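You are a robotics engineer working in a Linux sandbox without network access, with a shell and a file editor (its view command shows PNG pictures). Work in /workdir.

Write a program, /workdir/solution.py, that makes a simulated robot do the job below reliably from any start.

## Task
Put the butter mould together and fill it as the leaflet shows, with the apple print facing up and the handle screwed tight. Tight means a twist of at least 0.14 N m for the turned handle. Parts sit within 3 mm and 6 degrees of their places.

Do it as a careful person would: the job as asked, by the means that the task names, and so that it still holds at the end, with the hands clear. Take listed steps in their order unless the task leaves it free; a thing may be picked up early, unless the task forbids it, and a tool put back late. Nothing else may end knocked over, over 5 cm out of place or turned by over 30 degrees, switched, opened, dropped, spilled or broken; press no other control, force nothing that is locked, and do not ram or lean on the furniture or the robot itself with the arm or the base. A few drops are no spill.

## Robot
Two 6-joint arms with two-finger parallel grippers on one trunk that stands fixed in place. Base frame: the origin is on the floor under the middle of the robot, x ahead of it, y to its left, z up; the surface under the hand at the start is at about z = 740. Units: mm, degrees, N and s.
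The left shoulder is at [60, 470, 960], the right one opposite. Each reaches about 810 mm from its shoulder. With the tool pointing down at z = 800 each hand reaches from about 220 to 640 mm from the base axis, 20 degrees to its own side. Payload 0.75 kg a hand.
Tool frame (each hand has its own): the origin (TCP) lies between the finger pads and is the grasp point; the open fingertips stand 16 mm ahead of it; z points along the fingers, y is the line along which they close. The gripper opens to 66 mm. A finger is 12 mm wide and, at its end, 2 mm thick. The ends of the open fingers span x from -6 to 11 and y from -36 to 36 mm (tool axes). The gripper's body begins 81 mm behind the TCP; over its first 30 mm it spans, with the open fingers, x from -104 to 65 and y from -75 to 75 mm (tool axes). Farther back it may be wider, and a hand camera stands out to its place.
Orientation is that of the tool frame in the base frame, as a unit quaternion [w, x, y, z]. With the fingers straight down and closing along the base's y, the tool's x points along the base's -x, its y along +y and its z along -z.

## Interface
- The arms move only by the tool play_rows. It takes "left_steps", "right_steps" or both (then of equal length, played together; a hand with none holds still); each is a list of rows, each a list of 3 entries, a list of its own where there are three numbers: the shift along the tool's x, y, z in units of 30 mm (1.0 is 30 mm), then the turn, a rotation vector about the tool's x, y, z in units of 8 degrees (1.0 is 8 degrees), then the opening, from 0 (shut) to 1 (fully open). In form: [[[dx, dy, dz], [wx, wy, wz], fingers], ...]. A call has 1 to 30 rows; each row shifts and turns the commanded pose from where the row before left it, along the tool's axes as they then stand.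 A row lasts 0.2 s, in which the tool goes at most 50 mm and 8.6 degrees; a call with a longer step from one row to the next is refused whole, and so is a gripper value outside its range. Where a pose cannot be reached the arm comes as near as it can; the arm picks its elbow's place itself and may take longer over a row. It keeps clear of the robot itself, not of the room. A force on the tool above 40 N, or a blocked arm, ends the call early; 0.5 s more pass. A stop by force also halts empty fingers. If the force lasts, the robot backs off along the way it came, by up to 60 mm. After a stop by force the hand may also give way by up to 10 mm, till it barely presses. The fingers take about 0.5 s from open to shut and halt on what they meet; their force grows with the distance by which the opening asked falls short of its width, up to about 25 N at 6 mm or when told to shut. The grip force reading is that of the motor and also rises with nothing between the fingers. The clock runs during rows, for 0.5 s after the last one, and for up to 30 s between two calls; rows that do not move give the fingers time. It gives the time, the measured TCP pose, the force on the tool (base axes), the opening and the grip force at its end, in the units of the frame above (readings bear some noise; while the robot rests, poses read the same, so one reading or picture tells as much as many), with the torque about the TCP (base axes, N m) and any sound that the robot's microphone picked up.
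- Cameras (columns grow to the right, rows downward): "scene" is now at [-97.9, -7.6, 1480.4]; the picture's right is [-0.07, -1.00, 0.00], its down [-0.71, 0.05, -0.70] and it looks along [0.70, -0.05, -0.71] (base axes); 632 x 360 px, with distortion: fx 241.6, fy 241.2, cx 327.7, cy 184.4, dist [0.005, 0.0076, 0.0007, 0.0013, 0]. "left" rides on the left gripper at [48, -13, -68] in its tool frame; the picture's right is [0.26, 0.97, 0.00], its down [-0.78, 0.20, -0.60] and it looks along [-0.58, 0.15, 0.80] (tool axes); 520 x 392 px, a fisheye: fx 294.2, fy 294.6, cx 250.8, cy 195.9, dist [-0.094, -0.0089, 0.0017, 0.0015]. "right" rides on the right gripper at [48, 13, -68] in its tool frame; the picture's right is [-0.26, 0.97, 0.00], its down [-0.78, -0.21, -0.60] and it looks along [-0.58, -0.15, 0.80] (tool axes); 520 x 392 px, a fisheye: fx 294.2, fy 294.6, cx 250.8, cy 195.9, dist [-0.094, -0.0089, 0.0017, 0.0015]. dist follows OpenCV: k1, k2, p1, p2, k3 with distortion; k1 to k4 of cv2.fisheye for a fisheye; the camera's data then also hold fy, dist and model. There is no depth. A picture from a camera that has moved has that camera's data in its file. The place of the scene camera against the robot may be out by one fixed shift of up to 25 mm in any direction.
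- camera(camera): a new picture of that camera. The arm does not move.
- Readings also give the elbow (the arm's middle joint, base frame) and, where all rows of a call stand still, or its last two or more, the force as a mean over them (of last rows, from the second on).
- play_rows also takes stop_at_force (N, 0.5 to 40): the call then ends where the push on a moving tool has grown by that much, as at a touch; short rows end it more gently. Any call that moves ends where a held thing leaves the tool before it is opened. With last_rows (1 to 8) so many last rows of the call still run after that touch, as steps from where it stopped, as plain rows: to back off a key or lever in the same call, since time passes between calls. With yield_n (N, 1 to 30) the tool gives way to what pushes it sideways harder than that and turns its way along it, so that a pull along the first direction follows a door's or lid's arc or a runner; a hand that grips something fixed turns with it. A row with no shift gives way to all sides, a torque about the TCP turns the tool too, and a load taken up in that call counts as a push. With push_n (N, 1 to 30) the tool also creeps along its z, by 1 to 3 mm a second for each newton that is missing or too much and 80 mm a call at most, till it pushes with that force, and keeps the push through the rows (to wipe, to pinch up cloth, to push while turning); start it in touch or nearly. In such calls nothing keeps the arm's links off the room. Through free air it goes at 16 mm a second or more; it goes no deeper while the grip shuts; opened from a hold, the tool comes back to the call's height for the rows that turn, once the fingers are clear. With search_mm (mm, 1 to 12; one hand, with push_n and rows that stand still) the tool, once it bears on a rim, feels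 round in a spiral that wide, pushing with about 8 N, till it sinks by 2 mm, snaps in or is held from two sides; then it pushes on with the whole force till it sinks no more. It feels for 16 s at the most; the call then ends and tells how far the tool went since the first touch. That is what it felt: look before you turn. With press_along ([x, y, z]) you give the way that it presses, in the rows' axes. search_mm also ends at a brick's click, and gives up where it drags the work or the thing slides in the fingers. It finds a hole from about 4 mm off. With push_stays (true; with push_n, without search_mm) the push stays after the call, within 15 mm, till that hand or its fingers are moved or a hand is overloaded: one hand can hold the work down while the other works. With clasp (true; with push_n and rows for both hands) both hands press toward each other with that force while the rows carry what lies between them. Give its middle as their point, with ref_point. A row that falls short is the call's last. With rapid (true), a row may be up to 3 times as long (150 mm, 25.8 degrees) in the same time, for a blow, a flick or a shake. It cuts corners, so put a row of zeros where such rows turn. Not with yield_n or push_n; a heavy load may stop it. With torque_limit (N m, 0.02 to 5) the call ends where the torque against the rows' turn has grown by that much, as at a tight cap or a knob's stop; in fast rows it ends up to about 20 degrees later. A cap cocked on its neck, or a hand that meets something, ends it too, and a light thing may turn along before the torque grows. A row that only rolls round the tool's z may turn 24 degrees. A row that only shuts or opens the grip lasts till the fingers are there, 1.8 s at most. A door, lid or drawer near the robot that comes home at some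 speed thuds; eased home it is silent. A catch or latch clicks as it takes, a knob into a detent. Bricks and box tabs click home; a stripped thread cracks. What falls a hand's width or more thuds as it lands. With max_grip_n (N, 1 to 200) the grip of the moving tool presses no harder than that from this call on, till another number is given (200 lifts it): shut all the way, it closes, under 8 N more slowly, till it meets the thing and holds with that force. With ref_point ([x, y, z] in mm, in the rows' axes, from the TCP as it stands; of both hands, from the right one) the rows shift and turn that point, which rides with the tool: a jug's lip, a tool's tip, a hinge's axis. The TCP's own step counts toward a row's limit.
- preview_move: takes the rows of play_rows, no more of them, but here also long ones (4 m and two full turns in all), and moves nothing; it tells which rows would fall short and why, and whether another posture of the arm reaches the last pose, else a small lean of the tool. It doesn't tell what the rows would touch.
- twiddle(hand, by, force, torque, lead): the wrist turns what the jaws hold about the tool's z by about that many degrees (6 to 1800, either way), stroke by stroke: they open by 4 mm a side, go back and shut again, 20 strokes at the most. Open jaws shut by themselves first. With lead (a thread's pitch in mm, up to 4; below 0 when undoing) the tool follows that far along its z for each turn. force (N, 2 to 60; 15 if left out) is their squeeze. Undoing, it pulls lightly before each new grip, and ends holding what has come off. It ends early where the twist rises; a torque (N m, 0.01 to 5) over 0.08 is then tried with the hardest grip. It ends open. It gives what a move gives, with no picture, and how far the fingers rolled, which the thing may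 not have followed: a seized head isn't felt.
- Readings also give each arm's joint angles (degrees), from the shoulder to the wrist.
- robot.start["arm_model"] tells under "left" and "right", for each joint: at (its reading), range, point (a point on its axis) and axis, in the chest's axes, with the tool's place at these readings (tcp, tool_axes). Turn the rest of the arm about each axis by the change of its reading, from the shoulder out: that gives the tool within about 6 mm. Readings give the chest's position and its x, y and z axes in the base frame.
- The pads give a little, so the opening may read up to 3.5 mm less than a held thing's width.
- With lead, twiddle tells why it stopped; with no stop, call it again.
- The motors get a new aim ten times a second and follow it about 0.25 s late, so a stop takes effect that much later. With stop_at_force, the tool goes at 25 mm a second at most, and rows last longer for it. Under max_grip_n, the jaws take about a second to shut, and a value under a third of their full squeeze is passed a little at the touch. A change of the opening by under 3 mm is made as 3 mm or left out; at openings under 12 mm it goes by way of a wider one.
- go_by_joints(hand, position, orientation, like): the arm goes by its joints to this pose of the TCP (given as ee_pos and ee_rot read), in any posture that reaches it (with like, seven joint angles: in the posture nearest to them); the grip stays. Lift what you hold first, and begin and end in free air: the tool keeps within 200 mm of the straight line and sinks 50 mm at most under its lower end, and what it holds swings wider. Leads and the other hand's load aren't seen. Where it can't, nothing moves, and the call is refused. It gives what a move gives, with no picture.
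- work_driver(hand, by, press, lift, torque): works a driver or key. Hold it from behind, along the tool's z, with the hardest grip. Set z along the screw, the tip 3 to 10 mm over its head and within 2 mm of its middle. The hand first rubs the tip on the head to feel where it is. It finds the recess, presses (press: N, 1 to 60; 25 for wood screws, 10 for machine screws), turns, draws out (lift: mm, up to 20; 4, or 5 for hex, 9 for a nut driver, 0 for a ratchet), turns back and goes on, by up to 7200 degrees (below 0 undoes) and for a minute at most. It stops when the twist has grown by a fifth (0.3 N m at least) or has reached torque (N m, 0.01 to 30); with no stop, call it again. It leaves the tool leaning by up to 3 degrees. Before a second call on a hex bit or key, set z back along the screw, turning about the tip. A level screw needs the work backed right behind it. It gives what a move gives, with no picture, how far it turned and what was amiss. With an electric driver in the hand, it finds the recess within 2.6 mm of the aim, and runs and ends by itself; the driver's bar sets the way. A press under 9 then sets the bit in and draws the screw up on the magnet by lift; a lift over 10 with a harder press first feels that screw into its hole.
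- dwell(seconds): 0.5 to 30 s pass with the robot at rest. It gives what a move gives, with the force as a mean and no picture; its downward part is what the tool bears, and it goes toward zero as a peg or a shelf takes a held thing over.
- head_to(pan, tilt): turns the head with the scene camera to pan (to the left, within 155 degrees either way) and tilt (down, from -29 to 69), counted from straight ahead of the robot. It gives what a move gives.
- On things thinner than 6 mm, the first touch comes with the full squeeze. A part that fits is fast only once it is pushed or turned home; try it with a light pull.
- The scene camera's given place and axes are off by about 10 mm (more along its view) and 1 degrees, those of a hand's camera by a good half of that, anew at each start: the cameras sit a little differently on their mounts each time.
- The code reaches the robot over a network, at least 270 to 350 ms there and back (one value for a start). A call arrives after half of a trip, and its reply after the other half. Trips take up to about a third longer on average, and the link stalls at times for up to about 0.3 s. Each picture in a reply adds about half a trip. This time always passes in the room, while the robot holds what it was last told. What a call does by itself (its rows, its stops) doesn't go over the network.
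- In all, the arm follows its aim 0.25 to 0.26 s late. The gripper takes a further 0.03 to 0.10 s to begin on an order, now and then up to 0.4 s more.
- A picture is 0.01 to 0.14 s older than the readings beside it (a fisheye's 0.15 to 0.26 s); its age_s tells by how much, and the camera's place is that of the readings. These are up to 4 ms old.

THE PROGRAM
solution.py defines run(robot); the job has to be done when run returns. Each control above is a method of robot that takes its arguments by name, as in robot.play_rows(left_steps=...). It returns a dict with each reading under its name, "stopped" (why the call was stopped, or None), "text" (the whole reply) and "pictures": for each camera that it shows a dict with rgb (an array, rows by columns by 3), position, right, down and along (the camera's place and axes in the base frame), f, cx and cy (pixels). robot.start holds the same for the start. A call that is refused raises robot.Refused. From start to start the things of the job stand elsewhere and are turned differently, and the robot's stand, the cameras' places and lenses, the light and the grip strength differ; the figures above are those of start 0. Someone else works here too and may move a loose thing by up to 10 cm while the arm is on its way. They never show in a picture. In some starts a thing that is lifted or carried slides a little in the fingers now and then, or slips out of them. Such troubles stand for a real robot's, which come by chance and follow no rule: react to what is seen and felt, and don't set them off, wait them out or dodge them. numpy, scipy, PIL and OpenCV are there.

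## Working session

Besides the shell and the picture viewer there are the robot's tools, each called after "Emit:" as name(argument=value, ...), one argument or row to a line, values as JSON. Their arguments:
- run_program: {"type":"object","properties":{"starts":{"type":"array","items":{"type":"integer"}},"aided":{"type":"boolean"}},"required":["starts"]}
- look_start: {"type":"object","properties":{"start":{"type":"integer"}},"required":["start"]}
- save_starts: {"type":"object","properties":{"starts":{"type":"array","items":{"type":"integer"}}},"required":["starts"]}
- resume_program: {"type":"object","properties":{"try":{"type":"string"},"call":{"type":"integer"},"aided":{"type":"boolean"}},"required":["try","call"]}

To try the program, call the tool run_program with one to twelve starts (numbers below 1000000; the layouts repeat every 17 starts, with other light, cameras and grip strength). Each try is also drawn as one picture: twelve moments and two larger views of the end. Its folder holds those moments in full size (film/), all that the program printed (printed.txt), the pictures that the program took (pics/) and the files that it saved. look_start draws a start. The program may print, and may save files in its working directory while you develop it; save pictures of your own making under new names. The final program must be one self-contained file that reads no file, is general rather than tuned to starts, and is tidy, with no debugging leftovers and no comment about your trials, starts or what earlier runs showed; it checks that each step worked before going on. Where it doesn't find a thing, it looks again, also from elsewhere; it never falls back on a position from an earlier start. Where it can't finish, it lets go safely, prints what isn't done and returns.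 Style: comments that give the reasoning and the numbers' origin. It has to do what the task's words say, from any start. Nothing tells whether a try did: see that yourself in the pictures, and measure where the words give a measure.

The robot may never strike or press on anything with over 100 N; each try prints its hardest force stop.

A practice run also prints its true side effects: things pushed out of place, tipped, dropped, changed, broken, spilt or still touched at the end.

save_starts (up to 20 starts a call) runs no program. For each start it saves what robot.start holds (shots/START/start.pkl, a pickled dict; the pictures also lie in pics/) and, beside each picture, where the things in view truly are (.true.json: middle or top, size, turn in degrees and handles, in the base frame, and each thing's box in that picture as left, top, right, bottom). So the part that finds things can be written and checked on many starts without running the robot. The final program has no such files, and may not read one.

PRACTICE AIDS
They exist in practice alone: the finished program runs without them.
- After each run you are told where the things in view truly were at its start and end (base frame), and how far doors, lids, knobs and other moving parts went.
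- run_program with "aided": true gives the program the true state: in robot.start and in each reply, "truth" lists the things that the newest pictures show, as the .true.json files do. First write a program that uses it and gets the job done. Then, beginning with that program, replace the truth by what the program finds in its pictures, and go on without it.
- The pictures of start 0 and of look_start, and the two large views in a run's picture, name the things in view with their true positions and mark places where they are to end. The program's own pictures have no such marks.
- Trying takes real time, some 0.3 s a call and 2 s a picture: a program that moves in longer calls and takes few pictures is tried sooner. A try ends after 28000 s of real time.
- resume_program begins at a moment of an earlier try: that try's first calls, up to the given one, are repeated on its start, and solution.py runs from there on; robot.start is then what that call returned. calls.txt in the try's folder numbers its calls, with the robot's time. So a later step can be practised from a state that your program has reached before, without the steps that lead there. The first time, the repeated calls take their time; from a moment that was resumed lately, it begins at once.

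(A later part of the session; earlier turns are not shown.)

```bash
cd /workdir; cat src/h_job.py
```

```text
# ----------------------------------------------------------- seeing the table

def hand_pose(x, y, z, azimuth=0.0, lean=0.0):
    return shift(x, y, z) @ turn(z=azimuth) @ turn(y=-lean) @ DOWN


# Views (x, y, z, azimuth, lean) that cover the left half of the table from different sides.
SURVEY = np.array([(330, 380, 980, 0, 0), (290, 130, 980, 0, 0), (330, 200, 960, -50, 10), (490, 160, 970, 0, 0),
                   (480, 330, 960, -70, 0), (530, 400, 970, -10, 0), (400, 200, 970, 70, 0)])
PARKED = (260, 640, 1000, 40, 0)

# The leaflet's steps. Each kind's seats on the base: their places along it and their height; how far above
# its seat a part first meets others; and about how far above it the fingers let go. They do not fit between
# the walls and the butter or the pressing board, and an end held further down would lever the sides over.
# The handle's seat is where its thread begins.
Fit = collections.namedtuple("Fit", "places height entry drop")
FITS = {
    "print": Fit([0], 24, 9, 0),
    "side": Fit([0], 14.3, 22, 0),
    "end": Fit([-56.9, 56.9], 24.7, 66, 16),
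    "clamp": Fit([-74.35, 74.35], 66.5, 24, 0),
    "butter": Fit([0], 36, 54, 30),
    "press": Fit([0], 80, 10.5, 8),
    "handle": Fit([0], 100, 10.5, 0),
}
SHUT_IN_BY = {"print": "side", "side": "clamp", "end": "clamp", "butter": "press", "press": "handle"}
RIM = 90.5  # height of the walls


class Bench:
    """Both arms, and what they know of the table. One arm works at a time; the other one is parked."""

    def __init__(self, robot):
        self.robot, self.world = robot, World()
        self.arms = [Arm(self.world, robot, side) for side in ("left", "right")]
        self.mould = guises("base", 1)[0]  # what to look for when the base is lost
        self.homes = {}  # for each kind of thing, its pose when it was first touched

    @property
    def base(self):
        return self.bodies("base")[0]

    def bodies(self, kind):
        return [b for b in self.world.bodies if b.kind == kind]

    def fitted(self, kind):
        return [b for b in self.bodies(kind) if b.parent in self.bodies("base")]

    def home(self, rack):
        """Where a rack stood before it was touched. Found anew, it may be known the other way round."""
        home = self.homes.get(rack.kind, rack.pose())
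        return home if home[:3, 0] @ rack.pose()[:3, 0] > 0 else home @ turn(z=180)

    def missing(self):
        return [kind for kind, count in COUNTS.items() if len(self.bodies(kind)) < count]

    def seats(self, kind):
        """The poses that a kind of part may take, in the base's axes: for each place both ways round."""
        fit, sides = FITS[kind], sorted(self.fitted("side"), key=lambda b: b.local[1, 3])
        if kind == "side":
            return np.array([turn(z=a) @ shift(y=-35.8, z=fit.height) for a in (0, 0, 180, 180)])
        seats = [shift(x, 0, fit.height) for x in fit.places]
        if kind == "handle":
            seats = [b.local @ shift(z=fit.height - FITS["press"].height) for b in self.fitted("press")] or seats
        elif len(sides) == 2 and kind != "print":
            # The sides have a millimetre of play, and their grooves and notches with them.
            near, far = (b.local @ shift(z=0 if b.lean else 70) for b in sides)
            pairs = [(apply(near, (x, 0, 0)), apply(far, (-x, 0, 0))) for x in fit.places]
            seats = [shift(*(a + b)[:2] / 2, fit.height) @ turn(z=(heading(b - a) - 90) * (len(pairs) > 1))
                     for a, b in pairs]
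        return np.array([seat @ turn(z=a) for seat in seats for a in (0, 180)])

    def seat_of(self, body):
        """The number of the place that the body is seated in, or None. The fits themselves bound it sideways."""
        slack = {"side": [5, 5, 2.8, 12, 5, 6], "handle": [5, 5, 7, 8, 8, 360]}.get(body.kind, [5, 5, 2.8, 5, 5, 6])
        for k, seat in enumerate(self.seats(body.kind) if body.parent is self.base else ()):
            off = unstep(inv(seat) @ body.local)
            off[2] = max(off[2], -off[2] - 6)  # nothing can lie under its seat; that is the picture's error
            if (off * np.where(np.arange(6) == 2, 1, np.sign(off)) < slack).all():
                return k // 2

    def open_seats(self, kind):
        filled = [self.seat_of(body) for body in self.bodies(kind)]
        return [k for k in range(2 * COUNTS[kind]) if k // 2 not in filled]

    def nearest_arm(self, point):
        return self.arms[int(point[1] < 0)]

    def mirrored(self, arm, x, y, z, azimuth, lean):
        """The joints for a pose given for the left arm."""
        k = np.sign(SHOULDER[arm.side][1])
        return within_reach(arm, hand_pose(x, k * y, z, k * azimuth, lean), 0)

    def park(self, arm):
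        if not arm.parked:
            arm.travel(self.mirrored(arm, *PARKED))
            arm.parked = True

    def go(self, arm, q):
        self.park(arm.other)
        arm.parked = False
        arm.travel(q)

    def leans(self, body):
        """The leans that a body may have; a clamp keeps the sides upright."""
        holder = getattr(body.parent, "kind", None)
        return (0,) if holder == "base" and (body.kind != "side" or self.fitted("clamp")) else LEANS.get(holder, (0,))

    def locate(self, picture, body, plays=(0, 3, 10), enough=0.75):
        """Matches a body, allowing for a lean, for a nudge to it or to what it stands in, and for an arm that
        reads worse than usual. Returns how well it fitted."""
        def suppose(guess):
            play, lean = guess
            picture.arm.tool.loosen(min(play, 3) * np.array([1, 1, 1, 0.15, 0.15, 0.15]))
            body.root().loosen(play * ON_TABLE * [1, 1, 1, 1, 1, 0.7], axes=pose(None, body.root().middle()))
            if body.parent:
                body.loosen(min(play, 2) * np.array([0.5, 0.5, 0.3, 1.5, 1.5, 0.5]))
            elif body.kind == "handle":  # lying, it can tip by 11 degrees from its knob onto its foot
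                body.loosen([0, 0, 0, 0, min(2 * play, 7), 0], axes=body.pose() @ shift(-16.7, 0, 22.4))
            if len(leans) > 1:
                loose = np.array([0.1, 0.2, 0, 0.7, 0, 0.1] if body.kind == "side" else [0.2, 0.1, 0, 0, 0.7, 0.1])
                body.loosen(loose * (1 if lean == body.lean or body.parent.kind == "base" else 3))
            body.set_lean(lean)

        leans = self.leans(body)
        guesses = {(play, lean): 0.05 * (k + (lean != body.lean)) for k, play in enumerate(plays) for lean in leans}
        share = self.world.follow(picture, body, suppose, guesses, enough)
        # The fit may have undone the guess.
        body.lean = max(leans, key=lambda lean: (body.pose() @ inv(body.tilt(lean)))[2, 2])
        return share

    def observe(self, picture, skip=()):
        """Corrects all that a picture shows. Returns how well each body fitted (None: not in view)."""
        near = [b for b in self.world.bodies if b not in skip and (b.kind == "base" or len(self.leans(b)) > 1)]
        # Slid along its length, the base still shows its long edges in their places, but fits under 0.68.
        seen = {b: self.locate(picture, b, enough=0.68) if b.kind == "base" else self.locate(picture, b, [0], 0.85)
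                for b in near if self.world.in_view(picture, b)}
        return {**seen, **self.world.observe(picture, [*skip, *seen])}

    def look(self, arm):
        picture = arm.picture()
        return picture, self.observe(picture)

    def views_of(self, arm, point, distances):
        """Looks at a point from straight ahead, from the left and from the right."""
        for distance, swing in zip(distances, (0, 60, -60)):
            self.go(arm, viewpoint(arm, point, distance, swing))
            yield self.look(arm)

    def scene_picture(self):
        for arm in self.arms:
            self.park(arm)
        data = self.robot.camera(camera="scene")["pictures"]["scene"]
        if self.world.scene_camera is None:
            U, _, V = np.linalg.svd(np.c_[data["right"], data["down"], data["along"]])
            stated = pose(U @ V, data["position"])
            self.world.scene_camera = Frame(self.world, None, stated, [15, 15, 18, 0.8, 0.8, 0.8])
        picture = Picture(data, white_balance(data["rgb"]))
        self.world.mask_robot(picture)
        return picture

    def calibrate(self):
        """Each hand camera learns its place from its fingers' outlines, and each arm its offsets from the base,
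        which is large and easy to find. Returns the pictures of the base."""
        self.arms[0].call("head_to", pan=0, tilt=48)
        hints = [T[0][:3, 3] for T in proposals(self.world, [self.scene_picture()], self.mould, True, 3)]
        # Failing those, the hand looks at the table's middle, its left and its right.
        hints += [np.array([x, y, TABLE]) for x, y in ((450, 0), (400, 220), (400, -220))]
        pictures = []
        for arm in self.arms:
            self.go(arm, self.mirrored(arm, *SURVEY[0]))
            for width in (30, 66):
                arm.set_opening(width)
                picture, fingers = arm.picture(mask=False), Fingers(arm.width)
                self.world.match(picture, arm.tool, lambda T: Sighting(picture, fingers, T))
            while not self.bodies("base"):
                if not hints:
                    raise Trouble("the base is not to be found")
                self.go(arm, viewpoint(arm, hints[0], 340))
                find(self.world, [arm.picture()], self.mould, hints.pop(0))
            pictures += [picture for picture, _ in self.views_of(arm, self.base.middle(), (340, 260, 260))]
        return pictures

    def take_stock(self, looks, pictures=(), near=None):
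        """Forgets the things that the looks did not show in their places, and searches the pictures for what lacks."""
        world, tally, lacking = self.world, collections.Counter(), self.missing()
        pictures = [*pictures, *(picture for picture, _ in looks)]
        for _, seen in looks:
            for body, share in seen.items():
                if share is not None and (near is None or norm(body.middle() - near) < 200):
                    # In the mould wood shows poorly on wood, so there one sighting outweighs several misses.
                    # A side shows well; a poor fit may be that of one which has toppled outward.
                    worth = 3 * ramp(share, 0.55, 0.75) if body.kind == "side" else 3
                    tally[body] += -1 if not share else worth if body in self.fitted(body.kind) else 1
        for body in sorted(world.bodies, key=lambda b: b.parent is not None):
            members = body.group()[1:] or [body] if "rack" in body.kind else body.group()
            # A part in the mould may be hidden by those that come after it, or by one that fell on it.
            shut_in = any(tally[b] > 0 for b in self.fitted(SHUT_IN_BY.get(body.kind)))
            hidden = body in self.fitted(body.kind) and (lacking or shut_in)
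            if body in world.bodies and not hidden and sum(tally[b] for b in members) < (-1 if body.parent else 0):
                note("LOST", body.kind)
                self.forget(body.root() if "rack" in body.root().kind else body)  # a rack is found best with its boards
        with world.reviewing():
            map_table(world, pictures)
            for kind in COUNTS:
                while len(self.bodies(kind)) < COUNTS[kind] and self.search(kind, pictures, near):
                    pass
            if not self.bodies("slate"):
                find(world, pictures, guises("slate", 1)[0], near)
            map_table(world, pictures)

    def forget(self, body):
        if body.kind == "base":
            self.mould = [(b.kind, inv(body.pose()) @ b.pose()) for b in body.group()]
        elif body.kind in FITS:
            self.world.lost[body.kind] = body.pose()
        self.world.bodies = [b for b in self.world.bodies if not b.rides_on(body)]

    def search(self, kind, pictures, near):
        """Looks for a part in its rack, on the table and in the mould. Returns whether it was found."""
        world = self.world
        if kind == "base" or not self.bodies("base"):
            return kind == "base" and find(world, pictures, self.mould, near)
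        rack, slots = RACK_SLOTS.get(kind, (None, ()))
        due = all(not self.open_seats(earlier) for earlier in list(FITS)[:list(FITS).index(kind)])
        groups = guises(kind, 0 if self.bodies(rack) else COUNTS[kind] - len(self.bodies(kind)))
        seats = self.seats(kind)[self.open_seats(kind)[::2]] if due and world.handled[kind] else ()
        found = (any(find_in(world, pictures, kind, holder, T, lean)
                     for holder in self.bodies(rack) for lean in LEANS[rack] for T in slots)
                 or any(find(world, pictures, group, near) for group in groups)
                 or any(find_in(world, pictures, kind, self.base, T) for T in seats))
        body = world.bodies[-1]
        if found and body.parent is None and body.kind in world.lost:  # it may have fallen into its seat
            body.attach(self.base)
            if self.seat_of(body) is None:
                body.attach(None)
        return found

    def survey(self, pictures=()):
        """Looks over the whole table, and again from shifted places as long as something lacks."""
        for offset in ((0, 0, 0, 0, 0), (-40, 50, -30, 25, 10), (30, -40, -40, -25, 15)):
            looks = []
            for arm in sorted(self.arms, key=lambda arm: arm.parked):
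                for view in SURVEY + offset:
                    self.go(arm, self.mirrored(arm, *view))
                    looks.append(self.look(arm))
            scene = self.scene_picture()
            for base in self.bodies("base"):
                self.world.see(scene, base)
            self.take_stock(looks, [scene, *pictures])
            if not self.missing():
                return
            pictures = []
        raise Trouble("not to be found: " + ", ".join(self.missing()))


# ---------------------------------------------------------------- single acts

class Hands(Bench):
    """Picking up, setting down, sliding, fitting and screwing.
    Each act raises Trouble unless it is seen or felt to work."""

    def confirm(self, arm, body):
        """Takes a picture, which has to show the body about where it is expected."""
        picture = arm.picture()
        was = inv(arm.pose()) @ body.pose()  #D
        share = self.locate(picture, body)
        note("confirm", body.kind, share, unstep(inv(was) @ inv(arm.pose()) @ body.pose()))
        self.observe(picture, [body])
        if not share:
            raise Trouble(f"the {body.kind} is not where it was")

    def check_hold(self, arm):
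        """Measures how the part sits in the fingers, between which it may have slid or swung."""
        def suppose(guess):
            slid, swung = guess or (0, 0)
            arm.held.local = shift(slid, 0, 10) @ turn(y=swung) @ shift(z=-10) @ arm.held.local  # about the tips
            tip = 2.5 if arm.held.kind == "handle" else 0.2  # the pads keep a board square, but not a round knob
< truncated lines 279-304 >
...    return shift(*height * way_up(T)) @ T

        def miss():
            return (arm.pose() - above(0))[:3, 3]

        top = apply(body.pose(), body.shape.points)[:, 2].max() - apply(above(0), (3.5, 0, 16))[2]
        arm.opening = grip.gape(body)
        self.go(arm, arm.joints_for(above(max(APPROACH, top + 15))))
        if body.kind == "handle" and body.parent is None:
            body.loosen([3, 3, 0, 0, 0, 3], axes=pose(None, body.middle()))  # it rolls
        self.confirm(arm, body)
        hover, landed = top + 9, np.clip(grip.depth - 3, 5, 12)
        for _ in range(4):
            if reach_cost(arm, above(0)) > 5:
                raise Trouble(f"the {body.kind} has moved out of reach")
            arm.opening = grip.gape(body)
            arm.settle(above(hover))
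            self.confirm(arm, body)
            if norm((arm.pose() - above(hover))[:2, 3]) > 4.5 or arm.opening < grip.gape(body):
                continue  # it has moved or tipped
            arm.line(above(0), 3)
            # A hand that stays high may have landed on the part, and correcting would only press on it.
            # If the next picture shows the part in its place again, it is the arm that lags.
            if miss()[2] < landed and norm(miss() * [1, 1, 0.5]) > 1.5:
                arm.settle(above(0), 1.5, 3)
            note("at grip", unstep(inv(above(0)) @ arm.pose()))
            if miss()[2] < 3.5 and norm(miss()) < 6:
                return
            landed = 12
        self.world.balked.append(above(0)[:3, 3])
        arm.balks += 1
        raise Trouble(f"the fingers do not get down to the {body.kind}")

    def ease_shut(self, arm, body, grip):
        """Narrows the fingers step by step, so that they turn a board square and upright without flinging it."""
        for width in np.arange(grip.width + 1, arm.opening - 3, 4)[::-1]:
            with contextlib.suppress(Trouble):  # as the board turns off a finger, the robot may take it for dropped
                arm.set_opening(width)
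        body.set_lean(0)

    def shut_on(self, arm, body, grip):
        self.homes.setdefault(body.root().kind, body.root().pose())
        if grip.skew or body.lean:
            self.ease_shut(arm, body, grip)
        arm.set_opening(0, max_grip_n=5.5 if body.kind == "butter" else 200)  # butter dents from 7 N on
        note("gripped", arm.width, arm.reply[arm.side + "_gripper_force"])
        if not -4 < arm.width - grip.width < 3:
            raise Trouble(f"the {body.kind} is not square between the fingers")

    def pick(self, arm, body, grip):
        self.reach_for(arm, body, grip)
        self.shut_on(arm, body, grip)
        # The pads square the part up and centre it; along them it stays where it was. Its rack turns with it.
        support, was = body.root(), body.pose()
        body.attach(arm.tool)
        body.local = step(unstep(body.local @ grip.before) * [1, 0, 1, 0, 1, 0]) @ inv(grip.after)
        body.loosen(np.array([1.0, 0.5, 1.0, 1.0, 1.5, 1.0]) * (2 if grip.skew else 1), [1, 0, 1, 0, 1, 0], arm.pose())
        arm.held, arm.grip = body, grip
        self.world.handled[body.kind] += 1
        if support is not body:
            support.set_pose(was @ turn(z=0.9 * grip.skew) @ inv(was) @ support.pose())
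            support.loosen((1.5 + abs(grip.skew) / 4) * ON_TABLE)
        height = max(FITS[body.kind].entry + 8, 30) if support is self.base and support is not body else 30
        arm.settle(shift(z=height) @ arm.pose(), 3.0, 4)  # the base's weight alone pulls the arm down by 25 mm
        # The trunk overhangs the table; what lay close to it is drawn 30 mm clear before it goes higher.
        points = apply(body.pose(), body.shape.points)
        out = TRUNK_FRONT + 30 - points[:, 0].min()
        points = np.vstack([points, apply(arm.pose(), hand_points(arm.width)[0])]) + [out, 0, 0]
        if out > 5 and clearance(self.world, points, [body]).min() > 3:
            arm.line(shift(out) @ arm.pose())
        self.check_hold(arm)

    def withdraw(self, arm):
        """Opens the fingers a little and takes them straight up."""
        held, arm.held = arm.width, None
        if arm.opening < held + 5:
            arm.set_opening(held + 11)
            if arm.width < arm.opening - 4:
                # The fingers press on walls from within and would lift them: they go up barely open.
                note("WEDGED", held, arm.width)
                arm.set_opening(held + 1.5)
        arm.rise(APPROACH)

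    def set_down(self, arm, goal):
        """Stands the held part on the table."""
        def above(height):
            # If the part has swung farther than the hand can follow, the table is left to turn it back.
            T = goal @ inv(body.local)
            return shift(z=height) @ (T if over_table(T) > -3 else goal @ arm.grip.after)

        body = arm.held
        self.go(arm, arm.joints_for(above(25)))
        with contextlib.suppress(Trouble):  # seen or not, it has to be put down
            self.check_hold(arm)
        arm.settle(above(8), 2.0)
        arm.line(above(-3), 2)
        if body.pose()[2, 3] > goal[2, 3] + 2:
            arm.line(above(-7), 2)
        note("set down", unstep(inv(goal) @ body.pose()))
        body.attach(None)
        body.set_pose(shift(*(body.pose() - goal)[:2, 3]) @ goal)
        body.loosen(2.5 * ON_TABLE, [1, 1, 0, 0, 0, 1], pose(None, body.middle()))
        self.withdraw(arm)
        self.confirm(arm, body)

    def carry(self, arm, body, grip, goal):
        self.pick(arm, body, grip)
        self.set_down(arm, goal)

    def slide(self, arm, body, grip, goal):
        """Slides a thing, and the rack that it may stand in, along the table."""
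        self.reach_for(arm, body, grip)
        if grip.width:
            self.shut_on(arm, body, grip)
        # Shut fingers are sent down by the print board's thickness: that presses them on it, but not on the table.
        start, end = (shift(z=0 if grip.width else -12) @ T for T in (arm.pose(), goal @ grip.after))
        arm.line(start)
        arm.line(end, 3, start)
        root = body.root()
        root.set_pose(goal @ inv(body.pose()) @ root.pose())
        root.loosen(4 * ON_TABLE, axes=pose(None, root.middle()))
        if "rack" in root.kind:  # the board may have slipped along its slot and left the rack behind
            body.attach(None)
            root.loosen([9, 0, 0, 0, 0, 0])
            body.attach(root)
        self.withdraw(arm)
        self.confirm(arm, body)

    def check_mould(self, arm):
        """Measures the held part and the mould under it in one picture."""
        def shares():
            seen = self.observe(picture, [arm.held])
            note("mould", [(b.kind, round(float(seen[b]), 2)) for b in self.base.group() if seen.get(b) is not None])
            return {body: seen[body] > 0 for body in self.base.group() if seen.get(body) is not None}

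        picture = self.check_hold(arm)
        found = shares()
        if 2 * sum(found.values()) < len(found):
            any(self.locate(picture, body) for body in found)
            found = shares()
            if 3 * sum(found.values()) < len(found):
                raise Trouble("the mould is not as it was")

    def shaken(self):
        """After a push the mould may have slid a little, and its parts within their play."""
        self.base.loosen(0.7 * ON_TABLE)
        for part in self.base.group()[1:]:
            part.loosen([0.3, 0.3, 0.05, 0.3, 0.1, 0.1])

    def lower_into(self, arm, seat):
        """Lowers the held part into its seat (a function that gives its pose), or as near as the fingers can go."""
        def above(height, aside=0.0):
            return shift(z=height) @ seat() @ shift(aside) @ inv(body.local)

        def miss():
            return unstep(inv(seat()) @ body.pose())

        body, entry, aside = arm.held, FITS[arm.held.kind].entry, 0.0
        if body.kind == "butter":
            # From straight above, it can hide the whole mould. So that is first measured from a step back,
            # and from a step toward the camera's side.
            for offset in ((90, 0), (20, 65 * np.sign(arm.MOUNT[arm.side][1]))):
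                T = above(entry + 30)
                self.go(arm, within_reach(arm, shift(*T[:2, :2] @ offset) @ T, 0))
                self.check_mould(arm)
        self.go(arm, arm.joints_for(above(entry + 25)))
        for next_aside in (0, 1.2, -1.2, 0):
            self.check_mould(arm)
            note("wait", miss())
            if over_table(above(0)) < -3:
                raise Trouble(f"the {body.kind} has swung too far in the fingers")
            for height, within in [(entry + 11, 1.2)] + [(entry + 5, 0.9)] * 3:
                arm.settle(above(height, aside), within)
                self.check_mould(arm)
                note("hover", miss())
                if within < 1 and (np.abs(miss() - [aside, 0, height, 0, 0, 0]) < [1.5, 1.5, 3.5, 3, 2, 2]).all():
                    break
            tips = apply(inv(self.base.pose()) @ above(0), np.array(Fingers(arm.width).corners)[:, 0])[..., 2].min()
            drop = max(RIM + 2.5 - tips, 0) if body.kind in ("butter", "press") else FITS[body.kind].drop
            # An end that just misses the grooves spreads the sides; swayed along them, it lets them fall back onto it.
            sways = [0, 1.3, -1.3] if body.kind == "end" else []
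            # The shake leaves the hand within 3 mm of its command, at full stretch 6; more means the part is on a rim.
            lag = 4.5 + 3 * arm.stretch(arm.q)
            while height > drop and miss()[2] < height + lag:
                height = max(height - (9 if sways or height > entry else 12), drop - 1)
                sway = sways.pop(0) if sways else aside * (height > entry - 10 or body.kind == "side")
                arm.line(above(height, sway), 2)
                note("down", height, miss(), np.array(arm.reply[arm.side + "_force"]))
                if body.kind == "end" and miss()[2] > entry + 0.5:
                    break  # pressed on a side's top, it would swing in the fingers and lever the side out of its slot
            if 2.5 < miss()[2] - drop < lag - 1:
                arm.line(above(2 * drop - 1 - miss()[2]), 2)
                note("lag", miss())
            if miss()[2] > 4.5 and body.kind in ("print", "side"):
                arm.feel_in(8, 4)  # only the base is firm enough to be felt over
            self.shaken()
            self.check_mould(arm)
            note("end", miss())
            # The walls leave the butter 3 mm of play each way, so they do not centre it.
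            for _ in range(4 * (body.kind == "butter")):
                if miss()[2] < entry - 3 and norm(miss()[:2]) > 0.9 and abs(miss()[4]) < 6:
                    arm.settle(above(drop), 0.9, 3)
                    self.check_mould(arm)
                    note("centred", miss())
            # A handle that is half way down its screw has taken hold of it, and must not be lifted again.
            if miss()[2] < drop + (6 if body.kind == "handle" else 3.8) and (np.abs(miss()[:2]) < 5).all():
                return
            note("AGAIN", body.kind, miss())
            # A side that has tipped came down with one end on the slot's rim: it has to go toward the other.
            aside = aside + 1.8 * np.sign(miss()[4]) if body.kind == "side" and abs(miss()[4]) > 1.5 else next_aside
            arm.rise(max(entry + 15 - miss()[2], 10))
        raise Trouble(f"the {body.kind} does not go in")

    def fit(self, arm, number):
        """Puts the held part into the seat of that number."""
        def seat():
            return self.base.pose() @ self.seats(body.kind)[number]

        body = arm.held
        self.lower_into(arm, seat)
        # Let go, the part settles somewhere between where it was held and its seat.
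        resting = seat() @ step(unstep(inv(seat()) @ body.pose()) * [0.5, 0.5, 0, 0, 0, 0.5])
        body.attach(self.base)
        body.set_pose(resting)
        body.loosen(np.zeros(6), 0)
        self.withdraw(arm)
        picture = arm.picture()
        self.observe(picture, [body])
        sigma, plays = np.array([0.7, 0.7, 1, 0.8, 0.8, 0.7]), {1.2: 0, 4: 0.08, 9: 0.16}
        share = self.world.follow(picture, body, lambda play: body.loosen(play * sigma), plays, 0.75)
        note("seated", body.kind, share, unstep(inv(seat()) @ body.pose()), [b.lean for b in self.fitted("side")])
        if not share or self.seat_of(body) is None:
            raise Trouble(f"the {body.kind} is not seen in its seat")
        # It lies on its seat, which is known better than a picture from above can tell.
        body.set_pose(seat() @ step(unstep(inv(seat()) @ body.pose()) * [1, 1, 0.3, 0.3, 0.3, 1]))
        body.loosen([0, 0, 0.2, 0.2, 0.2, 0], [1, 1, 0.3, 0.3, 0.3, 1])

    def straighten(self, side):
        """Stands a leaning side upright by narrowing the fingers round its top."""
        _, arm, grip, _ = best_transfer(self.world, side, pinches(76, 20, 0, 12, (0, -20, 20)), side.upright())
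        note("STRAIGHTEN", arm and arm.side)
        if not arm:
            raise Trouble("a leaning side is out of reach")
        self.reach_for(arm, side, grip)
        self.ease_shut(arm, side, grip)
        self.shaken()
        self.withdraw(arm)
        self.look(arm)

    def screw(self, handle):
        """Turns the handle on by one stroke of the wrist. Returns whether it is tight.

        The thread takes three turns. The twist reads up to 0.1 N m of friction, so 0.3 leaves a margin over the
        0.14 asked for. A weak grip slips before that; a twist that stays over 0.24 then still holds 0.14.
        """
        def cost(arm, grip):
            T = handle.pose() @ grip.before
            unwound = abs(arm.joints_for(T)[5] + 150) / 10
            return reach_cost(arm, T @ turn(z=150)) + unwound + 0.5 * arm.parked + arm.balks

        arm, grip = min(itertools.product(self.arms, SCREWING_GRIPS), key=lambda option: cost(*option))
        self.reach_for(arm, handle, grip)
        self.shut_on(arm, handle, grip)
        tight, start = False, arm.q[5]
        while not tight and arm.q[5] < 145 and arm.roll(160 - arm.q[5], 8, torque_limit=0.1):
            twists = []
            while len(twists) < 8 and max(twists, default=0) < 0.3 and arm.q[5] < 168:
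                arm.roll(2, 1)
                twists.append(arm.twist())
            note("twist", arm.q[5], np.array(twists) * 100)
            tight = len(twists) > 1 and np.mean(twists[-2:]) > 0.24
        # The thread's pitch is 1.5 mm.
        handle.local = handle.local @ shift(z=-1.5 * (arm.q[5] - start) / 360)
        handle.loosen([0.5, 0.5, 0.5, 0.5, 0.5, 0])
        self.shaken()
        self.withdraw(arm)
        self.confirm(arm, handle)
        note("stroke", arm.side, start, tight, unstep(inv(self.seats("handle")[0]) @ handle.local))
        return tight
```

```bash
cd /workdir; cat runs/064_start209/printed.txt | cut -c1-200 | tail -60; grep -n "find" runs/064_start209/notes.txt | cut -c1-160 | head -40; cat dev/replay.py
```

```text
Stopped: not to be found: print. Not done: the print is not in place; the side is not in place; the end is not in place; the clamp is not in place; the butter is not in place; the press is not in plac
1:[11] find ['base'] 0.73 [450.2 58.1 757.0]
2:[60] find ['long rack', 'side', 'side'] 0.8 [574.8 340.9 749.4]
3:[60] find ['short rack', 'end', 'end'] 0.85 [580.7 -123.9 749.3]
4:[60] find ['butter'] 0.93 [453.4 -195.0 767.5]
5:[60] find ['print'] None None
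6:[60] find ['press'] 0.71 [318.9 375.9 755.5]
7:[60] find ['clamp'] 0.88 [598.9 -248.9 758.7]
8:[60] find ['clamp'] 0.87 [736.0 -352.2 758.7]
9:[60] find ['handle'] 0.91 [469.0 -333.4 756.7]
10:[60] find ['slate'] 0.86 [465.0 -149.3 743.5]
11:[91] find ['print'] None None
12:[122] find ['print'] None None
"replay a logged run through the current solution.py: replay(run, hook)"
import sys;sys.path.insert(0,'/workdir/dev')
import dbg
from dbg import *
class Done(BaseException): pass
class Fake:
    class Refused(Exception): pass
    def __init__(s,L,stop): s.L=L;s.start=L[0][2];s.i=1;s.last=s.start;s.stop=stop
    def __getattr__(s,name):
        def g(**kw):
            if s.i>=len(s.L) or s.i>=s.stop: raise Done()
            if name=='camera':
                while s.L[s.i][0]!='camera': s.i+=1;print('skipped',s.i)
            elif s.L[s.i][0]=='camera': print('extra',s.i);return s.last
            r=s.L[s.i][2];s.i+=1
            if 'left_ee_pos' in r: s.last=r
            return r
        return g
def replay(run,stop=10**9,patch=None,quiet=0,own=False):
    src=open(glob.glob(f'/workdir/runs/{run}*')[0]+'/solution.py' if own else '/workdir/solution.py').read()
    G={};exec(compile(src,'solution.py','exec'),G);F=Fake(load(run),stop)
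    G['Recorder'].dump=lambda s:None
    n0=G['note'];G['note']=lambda *a:n0(*a) if F.i>quiet else None
    W0=G['World'].__init__
    def init(s): W0(s);G['WORLD']=s
    G['World'].__init__=init
    P0=G['Picture'].__init__;G['PICS']={}
    def pinit(s,*a,**k): P0(s,*a,**k);s.index=F.i;G['PICS']={**dict(list(G['PICS'].items())[-3:]),F.i:s}
    G['Picture'].__init__=pinit
    G['F']=F
    if patch: patch(G)
    try: G['run'](F)
    except Done: pass
    except G['Trouble'] as e: print('Trouble',e)
    return G
def trace(G,lo,hi,z=1.5):
    "print details of matches and draw overlays for pictures lo..hi"
    S=G['Sighting'];r0=S.refine;ims=G['IMS']=[]
    def refine(s,T,cov,x):
        r=r0(s,T,cov,x)
        if lo<=s.picture.index<=hi:
            kind=[k for k,v in G['SHAPES'].items() if v is s.shape]
            print('   ',s.picture.index,kind,'n',len(s.points),'view %.2f'%s.in_view,'x0',x,'x',r[0],'share %.2f col %.2f'%(r[3],s.colour_share(T@step(r[0]))))
        return r
    S.refine=refine
    o0=G['World'].observe
    def observe(s,p,*a,**k):
        r=o0(s,p,*a,**k)
        if lo<=p.index<=hi:
            im=overlay(s,p,z);cv2.putText(im,str(p.index),(5,20),0,.6,(0,255,255),2);ims.append(im)
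        return r
    G['World'].observe=observe
if __name__=='__main__':
    lo,hi=int(sys.argv[2]),int(sys.argv[3]);z=float(sys.argv[4]) if len(sys.argv)>4 else 1.5
    G=replay(sys.argv[1],hi+1,lambda G:trace(G,lo,hi,z),lo,own='own' in sys.argv)
    if G['IMS']: montage(G['IMS'],min(len(G['IMS']),2 if z>1.2 else 3))
```

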